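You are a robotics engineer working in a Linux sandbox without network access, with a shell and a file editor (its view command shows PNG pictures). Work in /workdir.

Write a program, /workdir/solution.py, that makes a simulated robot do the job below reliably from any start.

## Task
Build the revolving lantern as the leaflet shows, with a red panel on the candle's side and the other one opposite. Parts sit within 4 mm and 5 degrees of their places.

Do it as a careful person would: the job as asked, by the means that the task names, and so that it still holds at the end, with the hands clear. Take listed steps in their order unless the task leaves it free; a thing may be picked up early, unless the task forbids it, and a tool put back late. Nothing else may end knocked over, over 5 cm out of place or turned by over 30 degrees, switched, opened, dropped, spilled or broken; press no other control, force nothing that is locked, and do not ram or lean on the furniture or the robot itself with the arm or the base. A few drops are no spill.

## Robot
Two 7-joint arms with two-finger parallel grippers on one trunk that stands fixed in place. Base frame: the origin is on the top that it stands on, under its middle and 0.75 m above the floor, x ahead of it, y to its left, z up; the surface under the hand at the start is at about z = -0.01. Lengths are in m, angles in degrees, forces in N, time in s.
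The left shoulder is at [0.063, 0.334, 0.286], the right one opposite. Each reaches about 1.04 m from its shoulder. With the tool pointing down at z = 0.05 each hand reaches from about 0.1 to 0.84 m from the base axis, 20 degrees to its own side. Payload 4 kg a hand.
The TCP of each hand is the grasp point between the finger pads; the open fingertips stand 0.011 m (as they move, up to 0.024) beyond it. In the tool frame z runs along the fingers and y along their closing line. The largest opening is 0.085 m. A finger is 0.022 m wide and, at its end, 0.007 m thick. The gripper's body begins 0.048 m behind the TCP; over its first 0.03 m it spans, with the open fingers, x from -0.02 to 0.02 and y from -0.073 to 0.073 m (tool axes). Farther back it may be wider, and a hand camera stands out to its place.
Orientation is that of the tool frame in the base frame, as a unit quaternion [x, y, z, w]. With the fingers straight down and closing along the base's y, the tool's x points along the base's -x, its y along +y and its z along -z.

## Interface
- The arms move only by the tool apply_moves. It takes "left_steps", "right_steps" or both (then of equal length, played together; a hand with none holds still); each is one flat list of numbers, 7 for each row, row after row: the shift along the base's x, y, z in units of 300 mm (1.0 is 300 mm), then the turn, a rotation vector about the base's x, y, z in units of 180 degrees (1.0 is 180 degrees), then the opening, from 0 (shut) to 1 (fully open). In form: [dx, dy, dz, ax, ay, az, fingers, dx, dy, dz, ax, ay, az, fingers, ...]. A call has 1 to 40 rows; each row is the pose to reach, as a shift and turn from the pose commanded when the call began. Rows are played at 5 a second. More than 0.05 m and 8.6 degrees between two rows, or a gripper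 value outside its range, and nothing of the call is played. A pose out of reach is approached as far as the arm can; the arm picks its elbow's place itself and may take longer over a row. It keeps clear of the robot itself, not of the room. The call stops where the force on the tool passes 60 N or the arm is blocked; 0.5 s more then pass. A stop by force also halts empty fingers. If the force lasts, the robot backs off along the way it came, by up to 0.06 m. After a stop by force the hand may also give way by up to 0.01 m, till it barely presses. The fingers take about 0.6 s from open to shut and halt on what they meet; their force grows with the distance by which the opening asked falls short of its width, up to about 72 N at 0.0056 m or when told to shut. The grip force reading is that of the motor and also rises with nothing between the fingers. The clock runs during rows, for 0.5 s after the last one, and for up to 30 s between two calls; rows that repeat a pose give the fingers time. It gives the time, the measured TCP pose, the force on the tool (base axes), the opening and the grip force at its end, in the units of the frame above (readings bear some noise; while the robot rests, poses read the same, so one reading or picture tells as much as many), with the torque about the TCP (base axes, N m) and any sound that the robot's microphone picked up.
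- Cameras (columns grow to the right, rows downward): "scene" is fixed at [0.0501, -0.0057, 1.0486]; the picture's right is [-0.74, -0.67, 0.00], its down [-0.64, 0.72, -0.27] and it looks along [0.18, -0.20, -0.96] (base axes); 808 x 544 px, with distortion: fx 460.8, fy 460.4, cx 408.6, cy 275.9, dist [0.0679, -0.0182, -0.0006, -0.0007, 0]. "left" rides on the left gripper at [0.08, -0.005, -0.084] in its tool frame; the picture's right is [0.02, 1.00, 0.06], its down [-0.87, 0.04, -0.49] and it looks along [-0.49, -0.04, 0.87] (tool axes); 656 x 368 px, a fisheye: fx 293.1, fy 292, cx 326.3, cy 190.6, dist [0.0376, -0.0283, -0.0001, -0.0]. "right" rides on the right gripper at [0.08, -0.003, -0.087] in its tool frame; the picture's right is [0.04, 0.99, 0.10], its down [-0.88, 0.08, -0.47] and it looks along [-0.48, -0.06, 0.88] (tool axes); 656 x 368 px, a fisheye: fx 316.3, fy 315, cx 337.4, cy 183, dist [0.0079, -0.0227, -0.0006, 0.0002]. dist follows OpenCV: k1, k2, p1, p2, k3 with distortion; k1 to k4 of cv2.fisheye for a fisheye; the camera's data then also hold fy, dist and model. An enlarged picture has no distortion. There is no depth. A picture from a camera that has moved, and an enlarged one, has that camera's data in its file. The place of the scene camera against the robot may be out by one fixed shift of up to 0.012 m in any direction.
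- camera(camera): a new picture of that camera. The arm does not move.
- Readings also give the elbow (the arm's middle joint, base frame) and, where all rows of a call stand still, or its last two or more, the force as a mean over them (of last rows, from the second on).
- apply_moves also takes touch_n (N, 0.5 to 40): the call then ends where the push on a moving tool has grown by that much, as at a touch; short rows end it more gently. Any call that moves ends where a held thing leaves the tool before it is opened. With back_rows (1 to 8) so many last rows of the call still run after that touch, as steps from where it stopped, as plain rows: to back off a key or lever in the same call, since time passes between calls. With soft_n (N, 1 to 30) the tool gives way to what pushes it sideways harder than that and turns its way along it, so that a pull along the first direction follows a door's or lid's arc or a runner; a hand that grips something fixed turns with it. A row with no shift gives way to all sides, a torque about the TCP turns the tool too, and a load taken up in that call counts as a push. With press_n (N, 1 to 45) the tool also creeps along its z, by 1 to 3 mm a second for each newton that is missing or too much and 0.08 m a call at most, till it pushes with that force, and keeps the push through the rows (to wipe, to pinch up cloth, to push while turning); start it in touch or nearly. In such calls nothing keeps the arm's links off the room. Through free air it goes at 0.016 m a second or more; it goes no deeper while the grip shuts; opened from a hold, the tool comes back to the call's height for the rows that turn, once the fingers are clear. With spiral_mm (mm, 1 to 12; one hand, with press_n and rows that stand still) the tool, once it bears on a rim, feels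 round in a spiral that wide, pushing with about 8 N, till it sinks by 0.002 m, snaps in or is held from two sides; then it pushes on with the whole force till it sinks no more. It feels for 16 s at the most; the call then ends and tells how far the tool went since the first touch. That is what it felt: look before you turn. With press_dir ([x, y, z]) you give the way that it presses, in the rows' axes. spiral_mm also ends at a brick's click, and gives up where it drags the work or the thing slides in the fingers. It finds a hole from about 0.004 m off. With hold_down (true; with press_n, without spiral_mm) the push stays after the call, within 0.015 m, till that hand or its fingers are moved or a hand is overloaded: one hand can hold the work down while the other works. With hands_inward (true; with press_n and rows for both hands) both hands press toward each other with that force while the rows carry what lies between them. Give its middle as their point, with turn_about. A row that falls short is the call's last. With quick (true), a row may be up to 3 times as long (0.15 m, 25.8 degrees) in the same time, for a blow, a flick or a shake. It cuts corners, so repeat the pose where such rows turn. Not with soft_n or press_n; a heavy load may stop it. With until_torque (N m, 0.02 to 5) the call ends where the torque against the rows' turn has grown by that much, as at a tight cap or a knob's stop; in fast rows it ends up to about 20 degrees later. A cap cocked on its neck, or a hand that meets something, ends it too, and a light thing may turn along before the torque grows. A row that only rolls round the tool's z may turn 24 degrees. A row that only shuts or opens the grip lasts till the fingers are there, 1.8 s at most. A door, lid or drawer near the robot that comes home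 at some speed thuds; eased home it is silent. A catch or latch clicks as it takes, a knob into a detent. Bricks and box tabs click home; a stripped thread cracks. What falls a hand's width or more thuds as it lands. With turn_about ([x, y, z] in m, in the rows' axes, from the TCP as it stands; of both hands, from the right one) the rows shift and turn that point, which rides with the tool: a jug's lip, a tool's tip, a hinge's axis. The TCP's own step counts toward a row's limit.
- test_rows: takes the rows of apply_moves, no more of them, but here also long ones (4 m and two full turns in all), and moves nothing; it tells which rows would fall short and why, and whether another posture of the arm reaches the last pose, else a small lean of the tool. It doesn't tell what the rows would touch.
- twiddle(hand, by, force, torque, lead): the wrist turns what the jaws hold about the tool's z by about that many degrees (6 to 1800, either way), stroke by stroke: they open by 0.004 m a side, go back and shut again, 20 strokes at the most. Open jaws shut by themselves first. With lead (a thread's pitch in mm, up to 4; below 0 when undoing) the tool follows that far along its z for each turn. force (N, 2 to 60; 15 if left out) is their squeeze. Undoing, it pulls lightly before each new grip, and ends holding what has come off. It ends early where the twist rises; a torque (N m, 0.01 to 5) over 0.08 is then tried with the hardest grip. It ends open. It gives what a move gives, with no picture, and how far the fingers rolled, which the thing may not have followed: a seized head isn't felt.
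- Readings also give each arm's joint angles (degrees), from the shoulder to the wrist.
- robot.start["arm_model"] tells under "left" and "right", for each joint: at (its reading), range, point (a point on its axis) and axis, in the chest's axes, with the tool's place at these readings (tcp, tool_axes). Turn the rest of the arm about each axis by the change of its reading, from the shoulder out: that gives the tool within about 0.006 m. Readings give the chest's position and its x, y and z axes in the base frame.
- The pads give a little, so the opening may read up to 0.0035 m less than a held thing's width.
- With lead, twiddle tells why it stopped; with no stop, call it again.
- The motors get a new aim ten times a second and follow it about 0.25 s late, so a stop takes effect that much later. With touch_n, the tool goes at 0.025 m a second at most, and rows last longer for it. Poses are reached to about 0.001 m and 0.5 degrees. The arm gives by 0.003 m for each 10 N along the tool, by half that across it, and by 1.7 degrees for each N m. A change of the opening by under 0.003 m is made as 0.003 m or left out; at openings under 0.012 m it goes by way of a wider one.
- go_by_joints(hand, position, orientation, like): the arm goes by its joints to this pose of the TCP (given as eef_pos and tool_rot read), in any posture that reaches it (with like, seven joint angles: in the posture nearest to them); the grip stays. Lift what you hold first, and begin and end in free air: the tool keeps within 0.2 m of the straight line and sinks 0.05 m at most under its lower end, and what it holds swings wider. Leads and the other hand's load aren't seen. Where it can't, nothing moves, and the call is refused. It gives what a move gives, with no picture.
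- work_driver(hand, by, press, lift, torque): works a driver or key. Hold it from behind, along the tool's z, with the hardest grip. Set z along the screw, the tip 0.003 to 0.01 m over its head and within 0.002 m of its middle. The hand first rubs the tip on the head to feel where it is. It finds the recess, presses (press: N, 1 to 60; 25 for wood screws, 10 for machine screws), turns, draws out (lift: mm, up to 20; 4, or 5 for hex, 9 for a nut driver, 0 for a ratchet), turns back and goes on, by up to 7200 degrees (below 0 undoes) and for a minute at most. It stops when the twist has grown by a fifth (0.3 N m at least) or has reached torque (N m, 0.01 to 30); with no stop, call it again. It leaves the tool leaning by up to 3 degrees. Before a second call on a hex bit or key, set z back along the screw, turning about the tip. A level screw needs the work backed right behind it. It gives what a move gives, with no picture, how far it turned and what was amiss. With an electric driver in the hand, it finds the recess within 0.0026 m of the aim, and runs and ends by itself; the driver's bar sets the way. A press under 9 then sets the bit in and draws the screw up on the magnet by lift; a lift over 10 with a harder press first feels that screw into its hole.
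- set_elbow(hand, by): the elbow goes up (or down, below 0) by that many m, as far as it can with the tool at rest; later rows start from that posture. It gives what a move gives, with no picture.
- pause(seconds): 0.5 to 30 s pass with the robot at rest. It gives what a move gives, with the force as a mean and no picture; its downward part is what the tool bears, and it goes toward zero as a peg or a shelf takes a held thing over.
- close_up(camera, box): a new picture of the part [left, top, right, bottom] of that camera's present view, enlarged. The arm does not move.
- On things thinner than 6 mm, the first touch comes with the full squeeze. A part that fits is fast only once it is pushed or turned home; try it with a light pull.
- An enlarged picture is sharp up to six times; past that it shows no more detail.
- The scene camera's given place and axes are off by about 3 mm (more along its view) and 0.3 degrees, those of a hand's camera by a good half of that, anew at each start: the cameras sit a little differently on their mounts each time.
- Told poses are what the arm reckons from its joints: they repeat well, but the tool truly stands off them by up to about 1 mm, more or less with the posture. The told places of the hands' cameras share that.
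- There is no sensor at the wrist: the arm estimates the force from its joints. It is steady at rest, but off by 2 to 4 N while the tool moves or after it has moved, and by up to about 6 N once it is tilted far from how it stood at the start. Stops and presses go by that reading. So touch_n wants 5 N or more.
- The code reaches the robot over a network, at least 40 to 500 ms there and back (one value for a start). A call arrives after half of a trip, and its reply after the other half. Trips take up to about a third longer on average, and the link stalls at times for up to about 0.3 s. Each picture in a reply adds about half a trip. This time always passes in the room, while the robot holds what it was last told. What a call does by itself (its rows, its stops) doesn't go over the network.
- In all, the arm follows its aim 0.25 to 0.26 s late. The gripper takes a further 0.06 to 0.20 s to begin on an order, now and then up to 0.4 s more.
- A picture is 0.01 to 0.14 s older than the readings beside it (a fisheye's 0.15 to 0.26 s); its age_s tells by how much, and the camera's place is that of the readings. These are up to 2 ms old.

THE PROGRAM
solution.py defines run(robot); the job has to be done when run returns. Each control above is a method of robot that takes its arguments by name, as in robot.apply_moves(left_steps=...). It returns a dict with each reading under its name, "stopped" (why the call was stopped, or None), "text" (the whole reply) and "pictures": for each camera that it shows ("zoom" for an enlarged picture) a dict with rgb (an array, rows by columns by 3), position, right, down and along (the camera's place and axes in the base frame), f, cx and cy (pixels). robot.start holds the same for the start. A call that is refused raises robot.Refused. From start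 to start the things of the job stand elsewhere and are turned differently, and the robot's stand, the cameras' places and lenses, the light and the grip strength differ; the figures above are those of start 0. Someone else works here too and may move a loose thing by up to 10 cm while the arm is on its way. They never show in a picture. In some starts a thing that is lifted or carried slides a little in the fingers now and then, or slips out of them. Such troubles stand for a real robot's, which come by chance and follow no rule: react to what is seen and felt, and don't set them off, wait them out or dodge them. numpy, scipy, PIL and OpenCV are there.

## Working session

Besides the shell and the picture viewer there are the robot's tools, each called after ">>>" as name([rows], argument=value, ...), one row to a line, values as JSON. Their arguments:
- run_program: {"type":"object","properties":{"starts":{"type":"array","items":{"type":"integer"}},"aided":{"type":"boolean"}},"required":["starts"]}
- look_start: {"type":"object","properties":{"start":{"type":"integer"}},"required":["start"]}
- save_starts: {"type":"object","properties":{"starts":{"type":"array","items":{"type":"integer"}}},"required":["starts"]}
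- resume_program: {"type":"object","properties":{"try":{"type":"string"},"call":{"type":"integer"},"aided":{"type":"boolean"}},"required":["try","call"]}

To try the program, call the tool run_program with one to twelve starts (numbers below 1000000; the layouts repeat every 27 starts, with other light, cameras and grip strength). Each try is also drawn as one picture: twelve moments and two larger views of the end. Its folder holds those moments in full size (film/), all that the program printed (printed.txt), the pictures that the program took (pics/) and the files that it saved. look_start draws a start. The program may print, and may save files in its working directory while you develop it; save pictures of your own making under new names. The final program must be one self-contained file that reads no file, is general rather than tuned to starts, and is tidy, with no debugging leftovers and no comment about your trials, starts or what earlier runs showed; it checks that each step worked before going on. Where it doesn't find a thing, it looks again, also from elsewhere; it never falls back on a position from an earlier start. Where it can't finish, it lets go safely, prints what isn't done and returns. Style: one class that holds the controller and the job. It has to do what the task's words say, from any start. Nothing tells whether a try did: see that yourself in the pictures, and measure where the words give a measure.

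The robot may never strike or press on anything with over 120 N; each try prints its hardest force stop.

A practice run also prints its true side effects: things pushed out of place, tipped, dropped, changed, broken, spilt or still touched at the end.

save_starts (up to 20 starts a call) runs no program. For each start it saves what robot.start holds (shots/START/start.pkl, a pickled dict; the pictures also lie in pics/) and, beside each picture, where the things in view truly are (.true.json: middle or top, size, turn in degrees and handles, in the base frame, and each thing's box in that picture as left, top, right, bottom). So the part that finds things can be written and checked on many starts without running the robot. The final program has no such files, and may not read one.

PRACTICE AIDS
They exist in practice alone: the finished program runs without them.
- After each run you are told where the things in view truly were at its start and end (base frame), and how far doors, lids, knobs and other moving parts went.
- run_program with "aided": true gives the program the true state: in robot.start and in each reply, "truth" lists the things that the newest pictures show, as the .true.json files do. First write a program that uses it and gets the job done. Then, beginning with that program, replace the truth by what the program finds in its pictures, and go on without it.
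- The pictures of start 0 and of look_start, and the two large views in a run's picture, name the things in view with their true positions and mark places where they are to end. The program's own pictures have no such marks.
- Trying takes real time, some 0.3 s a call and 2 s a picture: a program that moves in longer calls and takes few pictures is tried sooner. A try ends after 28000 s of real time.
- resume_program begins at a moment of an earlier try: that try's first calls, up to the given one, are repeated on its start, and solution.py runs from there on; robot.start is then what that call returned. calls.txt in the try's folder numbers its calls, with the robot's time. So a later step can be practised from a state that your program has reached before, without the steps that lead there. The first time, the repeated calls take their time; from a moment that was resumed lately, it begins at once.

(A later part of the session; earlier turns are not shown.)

View /workdir/tmp/a.png

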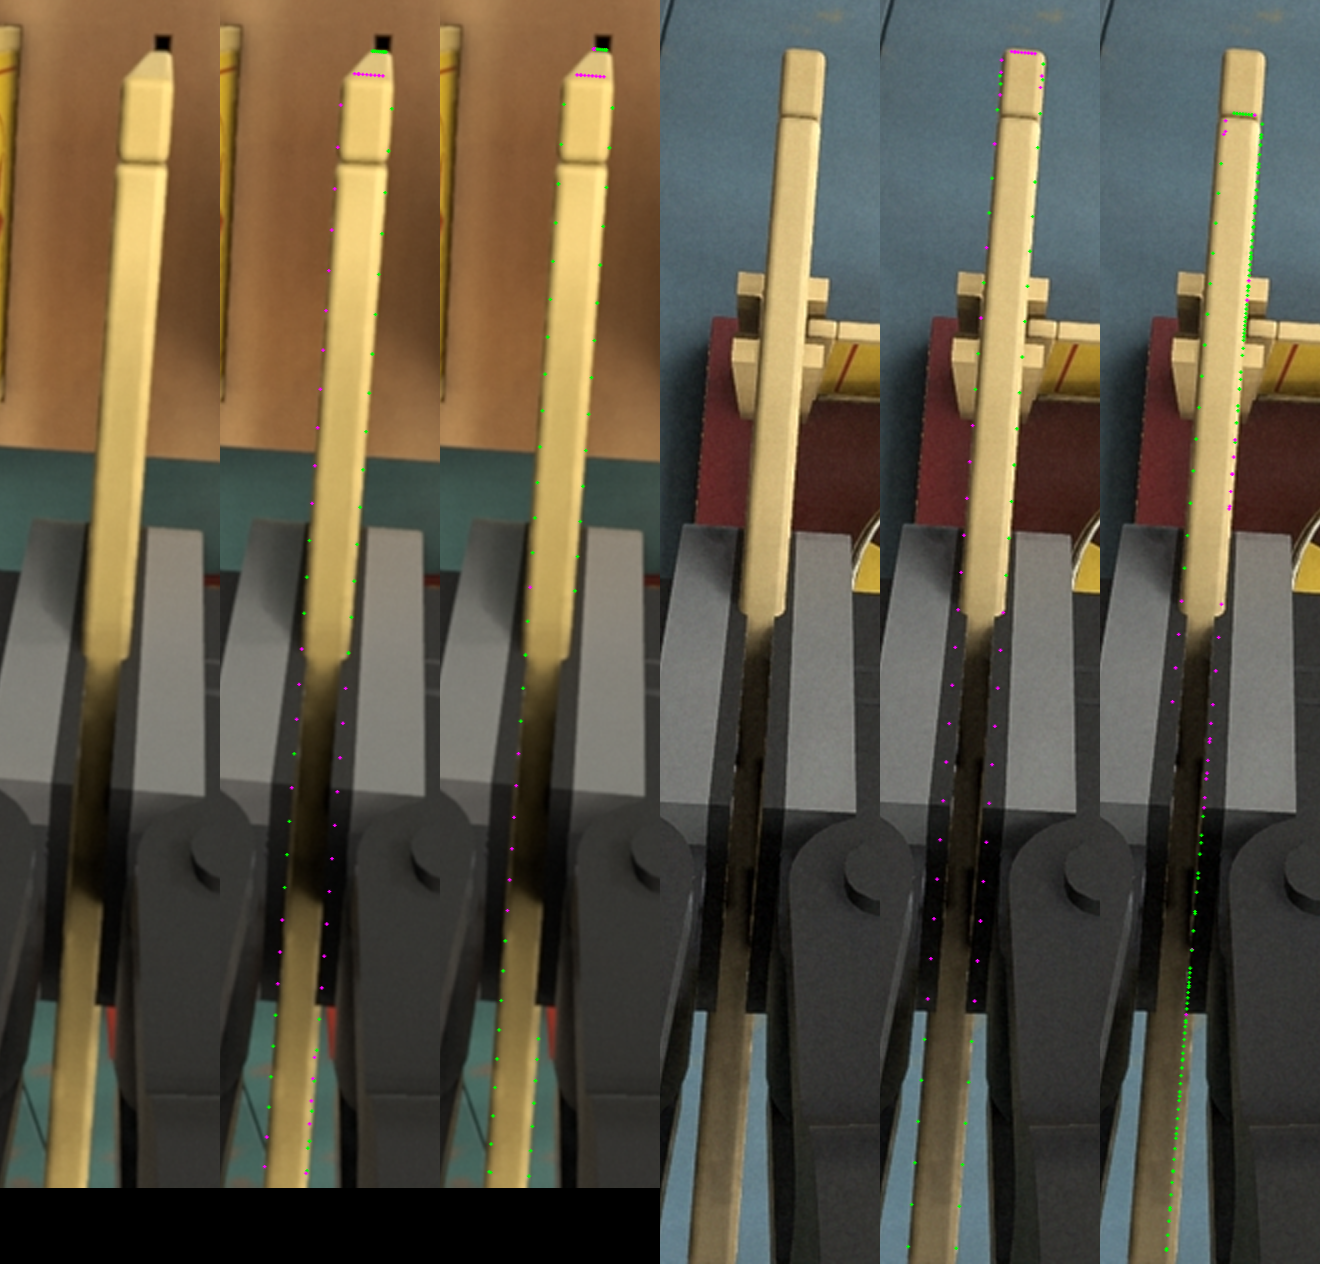

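```bash
cd /workdir && ls && wc -l dev/*.py && cat mk.sh && cat dev/a_geom.py dev/b_models.py
```

```text
__pycache__
dev
dev_bak015
dev_bak017
dev_bak019
mk.sh
pics
runs
shots
solution.py
start0
tmp
    85 dev/a_geom.py
   158 dev/b_models.py
    33 dev/bundle.py
   343 dev/c_vision.py
     6 dev/colview.py
    10 dev/crop.py
   156 dev/d_arm.py
    80 dev/debug.py
    18 dev/drops.py
    73 dev/dry.py
    28 dev/dry2.py
   963 dev/e_job.py
    16 dev/findtest.py
    12 dev/held.py
    22 dev/ik0.py
    46 dev/lib.py
    17 dev/loctest.py
    38 dev/plantest.py
    31 dev/replay.py
    10 dev/show.py
    29 dev/sum.py
    64 dev/x0.py
  2238 total
#!/bin/bash
# usage: mk.sh final | mk.sh 'python body of MAIN(B)'
cd /workdir; cat dev/[a-z]_*.py > solution.py
if [ "$1" != final ]; then cat dev/debug.py >> solution.py; printf 'def MAIN(B):\n%s\n' "${1:-    B.run()}" >> solution.py; fi
python3 -m py_compile solution.py
"""Builds the revolving lantern: spindle and candle, drum, posts, panels, crown.

Every part has a small model of edges and solids. The hand cameras find a part by its colour,
and fitting the model's edges to an enlarged picture gives its pose, on the table or in the hand.
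"""
import itertools
from contextlib import contextmanager, suppress
from functools import partial
from types import SimpleNamespace

import cv2
import numpy as np
from scipy.linalg import block_diag
from scipy.spatial.transform import Rotation

MM = 0.001
DEG = np.pi / 180
HANDS = ("left", "right")
OTHER = {"left": "right", "right": "left"}
QUADRANTS = ((1, 1), (-1, 1), (-1, -1), (1, -1))


# ---------------------------------------------------------------- poses (4 x 4 matrices)

def shift(x=0.0, y=0.0, z=0.0):
    pose = np.eye(4)
    pose[:3, 3] = x, y, z
    return pose


def turn(axis, angle):
    """A turn about the axis "x", "y" or "z"."""
    i, j = {"x": (1, 2), "y": (2, 0), "z": (0, 1)}[axis]
    pose = np.eye(4)
    pose[i, i] = pose[j, j] = np.cos(angle)
    pose[j, i] = np.sin(angle)
    pose[i, j] = -pose[j, i]
    return pose


def inverse(pose):
    back = np.eye(4)
    back[:3, :3] = pose[:3, :3].T
    back[:3, 3] = -pose[:3, 3] @ pose[:3, :3]
    return back


def apply(pose, points):
    return np.asarray(points) @ pose[:3, :3].T + pose[:3, 3]


def nudged(pose, step):
    """The pose shifted by step[:3] and turned about its own origin by step[3:], in base axes."""
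    moved = pose.copy()
    moved[:3, :3] = Rotation.from_rotvec(step[3:]).as_matrix() @ pose[:3, :3]
    moved[:3, 3] += step[:3]
    return moved


def step_between(start, end):
    spin = Rotation.from_matrix(end[:3, :3] @ start[:3, :3].T).as_rotvec()
    return np.r_[end[:3, 3] - start[:3, 3], spin]


def heading(pose):
    return np.arctan2(pose[1, 0], pose[0, 0])


def lean(pose):
    """The angle between the pose's z and the z of the frame that it is given in."""
    return np.arccos(np.clip(pose[2, 2], -1, 1))


def upright(pose):
    return lean(pose) < 3 * DEG


def unit(vectors):
    return vectors / np.maximum(np.linalg.norm(vectors, axis=-1, keepdims=True), 1e-12)


def ramp(value, zero, one):
    return np.clip((value - zero) / (one - zero), 0, 1)


# ---------------------------------------------------------------- models of the parts (mm)
# An edge point is (x, y, z, its direction, radius); with a radius it stands for the outline of a
# rod round that line. A solid is (its middle, its half sizes, 1 for an upright cylinder or 0 for a box).

CORNER = 56.1       # the posts' places, from the middle of the base
CUP = 21            # the candle cup's place along the base's x
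DECK = 28           # the height of the base and of the post rack


def line(start, end, pitch=3.0, radius=0.0):
    start, end = np.array(start, float), np.array(end, float)
    count = max(2, int(np.linalg.norm(end - start) / pitch))
    places = start + (end - start) * (np.arange(count)[:, None] + 0.75) / (count + 0.5)
    return np.c_[places, np.tile([*unit(end - start), radius], (count, 1))]


def rectangle(half_x, half_y, z, x=0, y=0, pitch=3.0):
    corners = [(x + i * half_x, y + j * half_y, z) for i, j in QUADRANTS]
    return np.vstack([line(corners[k - 1], corners[k], pitch) for k in range(4)])


def uprights(half_x, half_y, low, high, pitch=3.0):
    return np.vstack([line((i * half_x, j * half_y, low), (i * half_x, j * half_y, high), pitch) for i, j in QUADRANTS])


def circle(radius, z, x=0, pitch=1.5, rounding=0.0):
    angle = np.linspace(0, 2 * np.pi, int(2 * np.pi * radius / pitch), endpoint=False)
    cos, sin, one = np.cos(angle), np.sin(angle), np.ones_like(angle)
    return np.c_[x + (radius - rounding) * cos, (radius - rounding) * sin, (z - rounding) * one,
                 sin, -cos, 0 * one, rounding * one]


def rod(radius, low, high, pitch=1.5):
    return np.vstack([line((0, 0, low), (0, 0, high), pitch, side * radius) for side in (1, -1)])


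def box(half_x, half_y, low, high, x=0, y=0):
    return [x, y, (low + high) / 2, half_x, half_y, (high - low) / 2, 0]


def cylinder(radius, low, high, x=0, y=0):
    return [x, y, (low + high) / 2, radius, radius, (high - low) / 2, 1]


def scaled(model, factor):
    return {"edges": model["edges"] * (factor, factor, factor, 1, 1, 1, factor), "solids": model["solids"] * (*[factor] * 6, 1)}


def make_solids(*solids):
    return np.array(solids) * (*[MM] * 6, 1)


def make_model(edges, solids):
    return scaled({"edges": np.vstack(edges), "solids": np.array(solids)}, MM)


def joined(model, other, pose):
    """The model together with another one that stands on it, turned by whole right angles."""
    edges, solids = other["edges"].copy(), other["solids"].copy()
    edges[:, :3], edges[:, 3:6] = apply(pose, edges[:, :3]), edges[:, 3:6] @ pose[:3, :3].T
    solids[:, :3], solids[:, 3:6] = apply(pose, solids[:, :3]), solids[:, 3:6] @ np.abs(pose[:3, :3].T)
    return {"edges": np.vstack([model["edges"], edges]), "solids": np.vstack([model["solids"], solids])}


def bounds(model, count=2):
    """The corners of the box round a model, or a grid of more points in it."""
    middles, halves = model["solids"][:, :3], model["solids"][:, 3:6]
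    return np.array(list(itertools.product(*np.linspace((middles - halves).min(0), (middles + halves).max(0), count).T)))


def distances(points, bodies):
    """How far each point is from the nearest of the bodies, pairs of solids and pose; below 0 inside one."""
    least = np.full(len(points), np.inf)
    for solids, pose in bodies:
        away = np.abs(apply(inverse(pose), points)[:, None] - solids[:, :3])
        is_round = solids[:, 6] > 0
        away[:, is_round, 0], away[:, is_round, 1] = np.hypot(away[:, is_round, 0], away[:, is_round, 1]), 0
        away -= solids[:, 3:6]
        least = np.minimum(least, (np.linalg.norm(np.maximum(away, 0), axis=2) + np.minimum(away.max(2), 0)).min(1))
    return least


MODELS = {
    "base": make_model(
        [rectangle(75, 75, DECK), rectangle(75, 75, 0, pitch=8), circle(5.5, DECK),
         circle(10.4, DECK + 10, CUP), circle(7.45, DECK + 8.7, CUP),
         *(rectangle(5.8, 5.8, DECK, i * CORNER, j * CORNER, 2.5) for i, j in QUADRANTS)],
        [box(75, 75, 0, DECK), cylinder(10.4, DECK, DECK + 8.7, CUP)]),
    "post rack": make_model([rectangle(125, 30, DECK, pitch=2), rectangle(125, 30, 0, pitch=6)], [box(125, 30, 0, DECK)]),
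    "panel rack": make_model([rectangle(65, 80, 24, pitch=2), rectangle(65, 80, 0, pitch=6)], [box(65, 80, 0, 24)]),
    "candle": make_model(
        [rod(7, 1, 30.5, 1), circle(7, 0, pitch=1), circle(7, 31.6, pitch=1), rod(0.6, 32, 35, 0.5)],
        [cylinder(7, 0, 31.6), cylinder(0.6, 31.6, 35.5)]),
    "spindle": make_model(
        [rod(8, 1, 18, 1), circle(8, 0, pitch=1), rod(2, 24, 64, 2), rod(5, -19, -1),
         circle(5, -20.4, pitch=0.8), circle(3.6, -22, pitch=0.8)],
        [cylinder(3.6, -22, 0), cylinder(5, -20.4, 22), cylinder(8, 0, 19), cylinder(2, 22, 70)]),
    "drum": make_model(
        [circle(36, 0, pitch=2), circle(36, 32, pitch=3), rod(36, 2, 30, 3), rod(7, 37, 50, 1),
         circle(7, 54, pitch=1, rounding=3)],
        [cylinder(36, 0, 32), cylinder(7, 32, 51), cylinder(4, 51, 54)]),
    "post": make_model(
        [uprights(9, 9, 0, 110, 5), uprights(9, 2.4, 0, 104, 8), uprights(2.4, 9, 0, 104, 8),
         uprights(4, 4, 111, 119, 2), uprights(5.5, 5.5, -19, 0, 2), rectangle(2, 2, 125, pitch=1.2),
         *(line((9 * i, 9 * j, z), (x * i, y * j, z), 1.1)
           for i, j in QUADRANTS for x, y in ((9, 4.4), (4.4, 9)) for z in (0, 110))],
        [box(5.5, 5.5, -22, 0), box(9, 9, 0, 110), box(4, 4, 110, 119), box(2, 2, 119, 125)]),
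    "panel": make_model(
        [rectangle(51, 1.8, 108), rectangle(51, 1.8, 0), uprights(51, 1.8, 0, 108),
         *(line((x, -1.2, z), (x, 1.2, z), 0.3) for x in (-51, 51) for z in (0, 108))],
        [box(51, 1.8, 0, 108)]),
    "crown": make_model(
        [rectangle(72, 72, 8), rectangle(72, 72, 0, pitch=6),
         *(rectangle(20, 20, 8, 26 * i, 26 * j, 4) for i, j in QUADRANTS),
         *(rectangle(5, 5, 8, i * CORNER, j * CORNER, 2.5) for i, j in QUADRANTS)],
        [*(box(72, half, 0, 8, y=at) for half, at in ((13, -59), (6, 0), (13, 59))),
         *(box(half, 72, 0, 8, x=at) for half, at in ((13, -59), (6, 0), (13, 59))), cylinder(11.7, 8, 40)]),
}

# The light side faces of the fully open finger pads, in the tool frame.
PADS = make_model([*(line((11, side * y, -24), (11, side * y, 4), 1.5) for side in (1, -1) for y in (44, 49.1)),
                   *(line((11, side * 44.8, z), (11, side * 48.3, z), 0.3) for side in (1, -1) for z in (-26.5, 7.6))],
                  [box(11, 2.5, -26.5, 7.6, y=side * 46.55) for side in (1, -1)])

# How each kind of part is handled (mm): the width that is gripped, the height on the part down to which
# the pads reach, the heights over its seat at which it first meets it and from which the seat guides it,
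# and in how many turns it looks the same.
HANDLING = {kind: SimpleNamespace(width=width * MM, pad_end=pad_end * MM, entry=entry * MM, guided=guided * MM, symmetry=symmetry)
            for kind, (width, pad_end, entry, guided, symmetry) in {
                "candle": (14, 13.5, 10, 5.5, 24), "spindle": (4, 46, 22, 12, 24), "drum": (14, 38.5, 37, 5, 24),
                "post": (18, 86, 22, 12, 4), "panel": (3.6, 84, 125, 14, 2), "crown": (23.5, 13, 15, 5, 4)}.items()}

# Where a slim part that has fallen over can be taken from the side (mm): its width there, and heights on it.
SIDE_HOLDS = {"candle": (14, (-1.5,)), "spindle": (16, (9,)), "post": (18, (14, 34, 54))}

TABLE, WARM, RED, GOLD, WHITE = range(5)


def colouring(period, colour, inside, outside):
    """How a thing looks on the table: the same after `period` degrees, with probes (x, y, z, colour) on and round it."""
    probes = [np.c_[edge[:, :3] * MM, np.full(len(edge), shade)] for shade, edges in ((colour, inside), (TABLE, outside))
              for edge in edges]
    return period, np.vstack(probes)


COLOURINGS = {
    "base": colouring(90, RED, [rectangle(68, 68, DECK, pitch=30), rectangle(36, 36, DECK, pitch=24)],
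                      [rectangle(92, 92, 14, pitch=36)]),
    "post rack": colouring(180, WARM, [rectangle(118, 23, DECK, pitch=22)],
                           [rectangle(140, 45, 14, pitch=40), *(line((x, -30, DECK), (x, 30, DECK), 10) for x in (-142, 142))]),
    "panel rack": colouring(180, WARM, [rectangle(59, 73, 24, pitch=22)], [rectangle(80, 95, 12, pitch=28)]),
    "crown": colouring(90, RED, [rectangle(59, 59, 8, pitch=20)],
                       [rectangle(84, 84, 4, pitch=40), *(rectangle(8, 8, 4, 28 * i, 28 * j, 16) for i, j in QUADRANTS)]),
    "drum": colouring(0, GOLD, [circle(28, 33, pitch=10), circle(16, 33, pitch=10)], [circle(54, 16, pitch=18)]),
    "candle": colouring(0, WHITE, [circle(3.5, 32, pitch=2.7)], [circle(15, 26, pitch=9), circle(26, 16, pitch=14)]),
}
```

```bash
cd /workdir && cat dev/c_vision.py
```

```text
# ---------------------------------------------------------------- pictures

WORK_AREA = ((-0.2, 0.68), (-0.92, 0.8))


def camera_pose(picture):
    pose = shift(*picture["position"])
    pose[:3, :3] = Rotation.from_matrix(np.c_[picture["right"], picture["down"], picture["along"]]).as_matrix()
    return pose


def fisheye_pixels(lens, camera, points):
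    """About where the points lie in the whole picture of a hand's camera."""
    local = apply(inverse(camera), points)
    angle = np.arctan2(np.hypot(local[:, 0], local[:, 1]), local[:, 2])
    return unit(local[:, :2]) * angle[:, None] * lens["f"] + (lens["cx"], lens["cy"])


def make_view(picture, camera):
    """An undistorted picture with its camera's pose."""
    image = cv2.GaussianBlur(picture["rgb"].astype(np.float32), (0, 0), 0.9)
    return {"image": image, "camera": camera, "f": picture["f"],
            "centre": np.array([picture["cx"], picture["cy"]])}


def project(view, points):
    local = apply(inverse(view["camera"]), points)
    return local[..., :2] / np.maximum(local[..., 2:], MM) * view["f"] + view["centre"]


def in_frame(view, pixels, margin=3):
    return ((pixels > margin) & (pixels < np.array(view["image"].shape[1::-1]) - 1 - margin)).all(-1)


def hidden(points, eye, solids, shrink=0.15 * MM):
    """Which points the solids hide from the eye; all in one frame."""
    start = points[:, None] - solids[:, :3]
    ray = (eye - points)[:, None] + 1e-12
    half = solids[:, 3:6] - shrink
    ends = np.stack([(-half - start) / ray, (half - start) / ray])
    enter, leave = ends.min(0).max(-1), ends.max(0).min(-1)
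    a = (ray[..., :2] ** 2).sum(-1)
    b = (ray[..., :2] * start[..., :2]).sum(-1)
    root = np.sqrt(np.maximum(b * b - a * ((start[..., :2] ** 2).sum(-1) - half[:, 0] ** 2), 0))
    is_round = solids[:, 6] > 0
    enter = np.where(is_round, np.maximum(enter, (-b - root) / a), enter)
    leave = np.where(is_round, np.minimum(leave, (-b + root) / a), leave)
    return (np.maximum(enter, 0) < np.minimum(leave, 1)).any(1)


def in_sight(points, eye, bodies):
    """Which points none of the bodies hides from the eye."""
    seen = np.ones(len(points), bool)
    for solids, pose in bodies:
        back = inverse(pose)
        seen[seen] = ~hidden(apply(back, points[seen]), apply(back, eye), solids)
    return seen


def visible_edges(model, pose, eye, bodies=()):
    """Points and directions, in the base frame, of the model's edges and outlines as the eye sees them."""
    points, along, radius = model["edges"][:, :3], model["edges"][:, 3:6], model["edges"][:, 6:7]
    to_eye = apply(inverse(pose), eye) - points
    to_eye -= (to_eye * along).sum(1, keepdims=True) * along
    sine = np.minimum(np.abs(radius) / np.linalg.norm(to_eye, axis=1, keepdims=True), 1)
    to_eye = unit(to_eye)
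    points = points + np.abs(radius) * sine * to_eye + radius * np.sqrt(1 - sine ** 2) * np.cross(along, to_eye)
    points = apply(pose, points)
    seen = in_sight(points, eye, [(model["solids"], pose), *bodies])
    return points[seen], along[seen] @ pose[:3, :3].T


def edges_in_view(view, model, pose, bodies):
    """The visible edge points, with their pixels and their normals in the picture."""
    points, along = visible_edges(model, pose, view["camera"][:3, 3], [*view["fingers"], *bodies])
    pixels = project(view, points)
    tangent = project(view, points + 0.1 * MM * along) - pixels
    depth = apply(inverse(view["camera"]), points)[:, 2]
    keep = in_frame(view, pixels) & (np.linalg.norm(tangent, axis=1) * depth > 0.008 * MM * view["f"])
    return points[keep], pixels[keep], unit(tangent[keep])[:, ::-1] * (1, -1)


def rarity(normals):
    """Weights by which the few edges of a rare direction count against the many of a common one."""
    weights = (normals @ np.linalg.inv(normals.T @ normals / len(normals) + 0.06 * np.eye(2)) * normals).sum(1) ** 0.75
    return weights / weights.sum()


def edge_maps(view, reach):
    """For eight directions, how near each pixel is to an edge of that direction: 1 on it, 0 at `reach` pixels."""
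    if "edge_distance" not in view:
        dx = cv2.Sobel(view["image"], -1, 1, 0, scale=0.125)
        dy = cv2.Sobel(view["image"], -1, 0, 1, scale=0.125)
        xx, yy, xy = (dx * dx).sum(2), (dy * dy).sum(2), (dx * dy).sum(2)
        angle = 0.5 * np.arctan2(2 * xy, xx - yy)
        strength = np.sqrt(xx + yy)
        floor = max(2.0, 2.0 * np.percentile(strength, 40))
        crest = cv2.Canny((50 * strength * np.cos(angle)).astype(np.int16),
                          (50 * strength * np.sin(angle)).astype(np.int16),
                          50 * floor, 90 * floor, L2gradient=True) > 0
        view["edge_distance"] = np.stack([
            cv2.distanceTransform((~(crest & (np.abs(np.cos(angle - k * np.pi / 8)) > 0.94))).astype(np.uint8),
                                  cv2.DIST_L2, 3) for k in range(8)])
    return np.maximum(1 - view["edge_distance"] / reach, 0)


def slide(view, model, poses, bodies, radius, axes=((1, 0, 0), (0, 1, 0)), keep=3):
    """Shifts each pose over a grid along two axes; gives those whose edges lie best on the picture's."""
    pixel = np.linalg.norm(apply(poses[0], bounds(model).mean(0)) - view["camera"][:3, 3]) / view["f"]
    pitch = np.clip(radius / 14, 1.5 * pixel, max(1.5 * pixel, 2.5 * MM))
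    maps = edge_maps(view, 1.5 + 1.2 * pitch / pixel)
    ticks = pitch * np.arange(-np.ceil(radius / pitch), np.ceil(radius / pitch) + 1)
    offsets = np.array(list(itertools.product(ticks, ticks))) @ np.array(axes, float)
    found = []
    for pose in poses:
        points, _, normals = edges_in_view(view, model, pose, bodies)
        if len(points) < 10:
            continue
        some = np.searchsorted(np.cumsum(rarity(normals)), np.arange(0.0025, 1, 0.005))
        direction = np.rint(np.arctan2(normals[some, 1], normals[some, 0]) * 8 / np.pi).astype(int) % 8
        pixels = project(view, points[some] + offsets[:, None])
        inside = in_frame(view, pixels, 1)
        column, row = np.moveaxis(np.rint(pixels).astype(int) * inside[..., None], -1, 0)
        score = (maps[direction, row, column] * inside).mean(1).reshape(len(ticks), -1).astype(np.float32)
        for i in np.flatnonzero(score == cv2.dilate(score, np.ones((3, 3)))):
            found.append((score.flat[i], shift(*offsets[i]) @ pose))
    return [pose for _, pose in sorted(found, key=lambda pair: -pair[0])[:keep]]


def edge_offsets(view, pixels, normals, reach):
    """For each edge point, the way along its normal to the likeliest edge of the picture, and a weight."""
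    across = np.arange(-np.ceil(reach) - 2, np.ceil(reach) + 3)
    at = pixels[:, None] + across[:, None] * normals[:, None]
    profiles = np.stack([cv2.remap(view["image"], (at + aside * normals[:, None, ::-1] * (1, -1)).astype(np.float32),
                                   None, cv2.INTER_LINEAR, borderMode=cv2.BORDER_REPLICATE) for aside in (-1.5, 0, 1.5)])
    slope = np.linalg.norm((profiles[:, :, 2:] - profiles[:, :, :-2]).mean(0), axis=2) / 2
    before, here, after = slope[:, :-2], slope[:, 1:-1], slope[:, 2:]
    askew = np.linalg.norm(profiles[2] - profiles[0], axis=2)[:, 2:-2] / 3 / (here + 0.5)
    places = across[2:-2] + 0.5 * (after - before) / np.maximum(2 * here - before - after, 1e-6)
    crest = ((here >= before) & (here > after) & (here > 1.5)) * ramp(askew, 0.55, 0.3)
    merit = crest * np.sqrt(np.minimum(here, 25)) * np.exp(-1.5 * (across[2:-2] / reach) ** 2)
    best = np.arange(len(pixels)), merit.argmax(1)
    return np.where(crest[best], places[best], 0), crest[best] * ramp(here[best], 1.0, 5.0)


def edge_equations(view, model, pose, bodies, reach):
    """A row for each edge point in view: how shift, turn and size move it, its offset, its weight and its rarity."""
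    points, pixels, normals = edges_in_view(view, model, pose, bodies)
    if len(points) < 10:
        return np.zeros((0, 10))
    local = apply(inverse(view["camera"]), points)
    push = np.c_[normals, -(normals * local[:, :2]).sum(1) / local[:, 2]] @ view["camera"][:3, :3].T * view["f"] / local[:, 2:]
    arm = points - pose[:3, 3]
    return np.column_stack([push, np.cross(arm, push), (arm * push).sum(1), *edge_offsets(view, pixels, normals, reach),
                            rarity(normals) * len(points)])


def fit(views, model, pose, bodies, spread, expected=None, reach=5.0):
    """Fits the model's edges to those of the pictures, starting from `pose`.

    `spread` is how far shift (3), turn (3) and size (1) may be off the `expected` pose, as standard
    deviations or as a covariance; several pictures may also disagree a little about the place. Gives the
    pose, the size against the model's, and the share of edge points that lie on an edge of their picture.
    """
    expected = pose if expected is None else expected
    spread = np.asarray(spread, float)
    size, share, asides = 1.0, 0.0, np.zeros((len(views), 3))
    covariance = block_diag(np.diag(spread ** 2) if spread.ndim == 1 else spread,
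                            np.eye(asides.size) * (0.5 * MM) ** 2 * (len(views) > 1))
    stiffness = np.linalg.inv(covariance + 1e-12 * np.eye(len(covariance)))
    for span in (*np.geomspace(max(reach, 2.5), 2.5, 4), 2.0, 2.0):
        tables = [edge_equations(view, scaled(model, size), shift(*aside) @ pose, bodies, span)
                  for view, aside in zip(views, asides)]
        rows = np.vstack(tables)
        if not len(rows):
            return pose, size, 0.0
        jacobian, (offset, weight, worth) = np.c_[rows[:, :7], block_diag(*(table[:, :3] for table in tables))], rows[:, 7:].T
        drift = np.r_[step_between(expected, pose), np.log(size), asides.ravel()]
        step = np.zeros_like(drift)
        for width in np.geomspace(span / 2, max(span / 6, 0.5), 5):
            trust = 0.5 * weight / (1 + ((offset - jacobian @ step) / width) ** 2) ** 2
            step = np.linalg.solve(jacobian.T @ (trust[:, None] * jacobian) + stiffness,
                                   jacobian.T @ (trust * offset) - stiffness @ drift)
        pose, size, asides = nudged(pose, step[:6]), size * np.exp(step[6]), asides + step[7:].reshape(-1, 3)
        share = np.average(np.minimum(2 * weight, 1) * ramp(np.abs(offset - jacobian @ step), 1.6, 0.6), weights=worth)
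    return pose, size, share


def match(view, model, poses, bodies, spread, radius, axes=((1, 0, 0), (0, 1, 0))):
    """The best fit within `radius` of one of the poses; the first of them is the expected one."""
    starts = itertools.product([poses[0], *slide(view, model, poses, bodies, radius, axes)], (4, 12))
    return max((fit([view], model, start, bodies, spread, poses[0], reach) for start, reach in starts), key=lambda result: result[2])


def colour_maps(view):
    """How much each pixel looks like TABLE, WARM, RED, GOLD and WHITE."""
    if "colours" not in view:
        red, green, blue = np.moveaxis(view["image"] + 3, -1, 0)
        warmth = np.log(2 * red / (green + blue))
        warmth -= np.median(warmth[warmth <= max(-0.12, np.percentile(warmth, 20))])
        redness = (red - green) / np.maximum(red - np.minimum(green, blue), 1)
        lustre = red / cv2.medianBlur(np.minimum(red, 255).astype(np.uint8), 61)
        view["colours"] = [ramp(warmth, 0.26, 0.14), ramp(warmth, 0.25, 0.4),
                           ramp(warmth, 0.35, 0.55) * ramp(redness, 0.53, 0.68),
                           ramp(warmth, 0.28, 0.42) * ramp(redness, 0.7, 0.55),
                           ramp(lustre, 1.15, 1.4) * ramp(np.minimum(green, blue) / red, 0.68, 0.78)]
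    return view["colours"]


def colour_peaks(view, probes, poses, keep=3, pitch=4 * MM):
    """Shifts each pose over the work area; gives (score, pose) where the probes' colours match best."""
    cells = np.dstack(np.meshgrid(*(np.arange(low, high, pitch) for low, high in WORK_AREA), [0.0], indexing="ij"))
    best, chosen, levels = np.zeros(cells.shape[:2], np.float32), np.zeros(cells.shape[:2], int), {}
    for index, pose in enumerate(poses):
        sums = np.zeros((2, *best.shape), np.float32)
        steps = np.rint(apply(pose, probes[:, :3]) / pitch).astype(int)
        for (i, j, k), colour in zip(steps, probes[:, 3].astype(int)):
            if (k, colour) not in levels:
                pixels = project(view, cells + (0, 0, k * pitch)).astype(np.float32)
                levels[k, colour] = cv2.remap(colour_maps(view)[colour], pixels, None, cv2.INTER_LINEAR, borderValue=0.5)
            sums[min(colour, 1)] += np.roll(levels[k, colour], (-i, -j), (0, 1))
        score = sums.prod(0) / np.bincount(probes[:, 3] != TABLE).prod()
        chosen[score > best] = index
        best = np.maximum(best, score)
    peaks = []
    for _ in range(keep):
        cell = np.unravel_index(cv2.blur(best, (3, 3)).argmax(), best.shape)
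        peaks.append((best[cell], shift(*cells[cell]) @ poses[chosen[cell]]))
        best[np.linalg.norm(cells - cells[cell], axis=2) < 0.025] = 0
    return peaks


def strange_pixels(view, table, blocks, bodies):
    """How little each pixel looks like the bare top that it should show, and the height of that top.

    The tops are the table's and those of the blocks; where another body is expected, the height is 1.
    """
    def paint(corners, margin, label):
        corners = corners + margin * np.sign(corners - corners.mean(0)) * (1, 1, 0)
        if (apply(inverse(view["camera"]), corners)[:, 2] > 0).any():
            cv2.fillConvexPoly(labels, cv2.convexHull(np.clip(project(view, corners), -9999, 9999).astype(np.int32)), label)

    labels = np.ones(view["image"].shape[:2], np.uint8)
    for index, (solids, pose) in enumerate([*blocks, *bodies, *view["fingers"]]):
        for solid in solids:
            corners = apply(pose, bounds({"solids": solid[None]}))
            paint(corners, 2 * MM, 0)
            if index < len(blocks) and not solid[6]:
                paint(corners[1::2], -2 * MM, index + 2)
    colours, tint = colour_maps(view), np.log(view["image"] + 8)
    strange = np.maximum(1 - colours[TABLE], colours[WHITE])
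    for top in (labels == label for label in np.unique(labels) if label > 1):
        usual = np.median(tint[top], axis=0)
        change, leeway = tint[top] - usual, 0.15 * np.ptp(usual) ** 2 + 0.03
        strange[top] = np.maximum(ramp(np.ptp(change, axis=1), leeway, 2 * leeway), ramp(np.abs(change.mean(1)), 0.25, 0.5))
    heights = np.array([1, table, *(table + solids[0, 2] + solids[0, 5] for solids, _ in blocks)], np.float32)
    return np.dstack([strange, heights[labels]])


def stray_poses(views, model, spot, blocks, bodies, random, keep=30, pitch=3 * MM):
    """Poses, near a spot on the table, in which the model best fills the space where the pictures show something strange."""
    origin = spot - (0.18, 0.18, pitch)
    cells = origin + pitch * np.stack(np.mgrid[:121, :121, :66], -1)
    evidence = np.zeros(cells.shape[:3], np.float32)
    for view in views:
        pixels = project(view, cells).astype(np.float32).reshape(len(cells), -1, 2)
        strange, level = cv2.remap(strange_pixels(view, spot[2], blocks, bodies), pixels, None, cv2.INTER_NEAREST,
                                   borderValue=(0, 1)).reshape(*evidence.shape, 2).transpose(3, 0, 1, 2)
        evidence += (3 * strange - 2) * (cells[..., 2] > level) / len(views)
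    evidence = np.pad(np.maximum(evidence, -0.3)[1:-1, 1:-1, 1:-1], 1, constant_values=-0.5)

    grid = bounds(model, 14)
    middle, half = grid.mean(0), np.ptp(grid, axis=0) / 2
    inside = grid[(np.abs(grid[:, None] - model["solids"][:, :3]) < 0.9 * model["solids"][:, 3:6]).all(2).any(1)]
    rim = np.insert(rectangle(1, 1, 0, pitch=0.4)[:, :2], half.argmin(), 0, axis=1) * (half + 7 * MM)
    probes = np.vstack([random.choice(inside, 50) - middle, rim])

    def merit(places, turns):
        index = np.rint((probes @ turns.inv().as_matrix() + (places - origin)[:, None]) / pitch).astype(int)
        values = evidence.flat[np.ravel_multi_index(index.T, evidence.shape, mode="clip")]
        return values[:50].mean(0) - 0.8 * np.maximum(values[50:], 0).mean(0)

    count, likely = 60000, np.maximum(evidence.ravel(), 1e-4).astype(float) ** 3
    places = random.choice(cells.reshape(-1, 3), count, p=likely / likely.sum())
    turns = (Rotation.from_rotvec(random.normal(size=(count, 3)) * random.choice((0.03, 0.2, 0.7), (count, 1)))
             * Rotation.from_euler("xz", np.c_[random.choice((0, 90, 90), count), random.uniform(0, 360, count)] * DEG))
    for step in np.geomspace(6 * MM, 1.5 * MM, 30):
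        best = np.argsort(-merit(places, turns))
        niches = np.rint(np.c_[places / 0.012, turns.as_matrix()[:, :, 2] / 0.35])[best]
        best = best[np.sort(np.unique(niches, axis=0, return_index=True)[1])[:300]]
        jitter = random.normal(size=(6 * len(best), 6)) * step
        jitter[:len(best)] = 0
        places = places[np.tile(best, 6)] + jitter[:, :3]
        turns = Rotation.from_rotvec(jitter[:, 3:] / half.max()) * turns[np.tile(best, 6)]
    return [nudged(np.eye(4), np.r_[place, spin]) @ shift(*-middle) for place, spin in zip(places[:keep], turns.as_rotvec())]


def standoffs(model, pose, table, bodies):
    """The model's edge points, how high each is over the table, and how far from anything."""
    points, radii = apply(pose, model["edges"][:, :3]), np.abs(model["edges"][:, 6]) * np.sin(lean(pose))
    return points, points[:, 2] - table - radii, np.minimum(points[:, 2] - table, distances(points, bodies)) - radii


def unrest(model, pose, table, bodies):
    """How far a thing at this pose is from resting: 0 if it does, more if it floats, is sunk in or would tip."""
    points, heights, rooms = standoffs(model, pose, table, bodies)
    feet = cv2.convexHull((points[rooms < max(rooms.min(), 0) + 3 * MM, :2] / MM).astype(np.float32))
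    overhang = -cv2.pointPolygonTest(feet, (points[:, :2].mean(0) / MM).tolist(), True) * MM
    return (ramp(rooms.min(), 3 * MM, 0.015) + ramp(heights.min(), -2 * MM, -0.01) + ramp((rooms < -2 * MM).mean(), 0.2, 0.7)
            + 0.25 * ramp(overhang, 2 * MM, 6 * MM))


def level_poses(model, pose, table, bodies):
    """The poses near this one in which the model stands or lies level on what is under it."""
    middle = bounds(model).mean(0)
    lying = turn("z", np.arctan2(pose[1, 2], pose[0, 2])) @ turn("y", np.pi / 2) @ turn("z", np.pi / 2)
    for attitude in (turn("z", heading(pose)), lying):
        level = shift(*apply(pose, middle)) @ shift(z=0.02) @ attitude @ shift(*-middle)
        for _ in range(6):
            level[2, 3] -= standoffs(model, level, table, bodies)[2].min()
        yield level


def find_stray(views, model, spot, blocks, bodies, guesses=()):
    """Finds a thing that has fallen near a spot on the table: (how well it fits the pictures, its pose)."""
    random, middle, screens = np.random.default_rng(0), shift(*bounds(model).mean(0)), [*blocks, *bodies]
    poses, best = [*guesses, *stray_poses(views, model, spot, blocks, bodies, random)], (0.0, shift(*spot))
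    for step in (3 * MM, 2 * MM, 0):
        starts = [(pose, False) for pose in poses]
        starts += [(level, True) for pose in poses for level in level_poses(model, pose, spot[2], blocks)]
        for start, is_level in starts:
            spread = [0.01, 0.01, 0.7 * MM, 0, 0, 0.2, 0] if is_level else [0.01] * 3 + [0.2] * 3 + [0]
            near = [body for body in screens if distances(apply(start, bounds(model)), [body]).min() < 0.08]
            pose, _, share = fit(views, model, start, near, spread, reach=random.uniform(5, 20))
            merit = share * (1 + 0.08 * is_level)
            if merit > best[0]:
                seen = sum(len(edges_in_view(view, model, pose, screens)[0]) for view in views)
                whole = sum(len(visible_edges(model, pose, view["camera"][:3, 3])[0]) for view in views)
                merit = merit * min(1, 0.3 + seen / whole) - 0.3 * unrest(model, pose, spot[2], screens)
                best = max(best, (merit, pose), key=lambda pair: pair[0])
        poses = [nudged(best[1] @ middle @ turn(axis, angle * DEG), random.normal(size=6) * step * (1, 1, 1, 12, 12, 12))
                 @ inverse(middle) for axis, angle in (("z", 0), ("x", 180), ("z", 30), ("z", -30), ("y", 180), ("y", 90)) * 3]
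    return best
```

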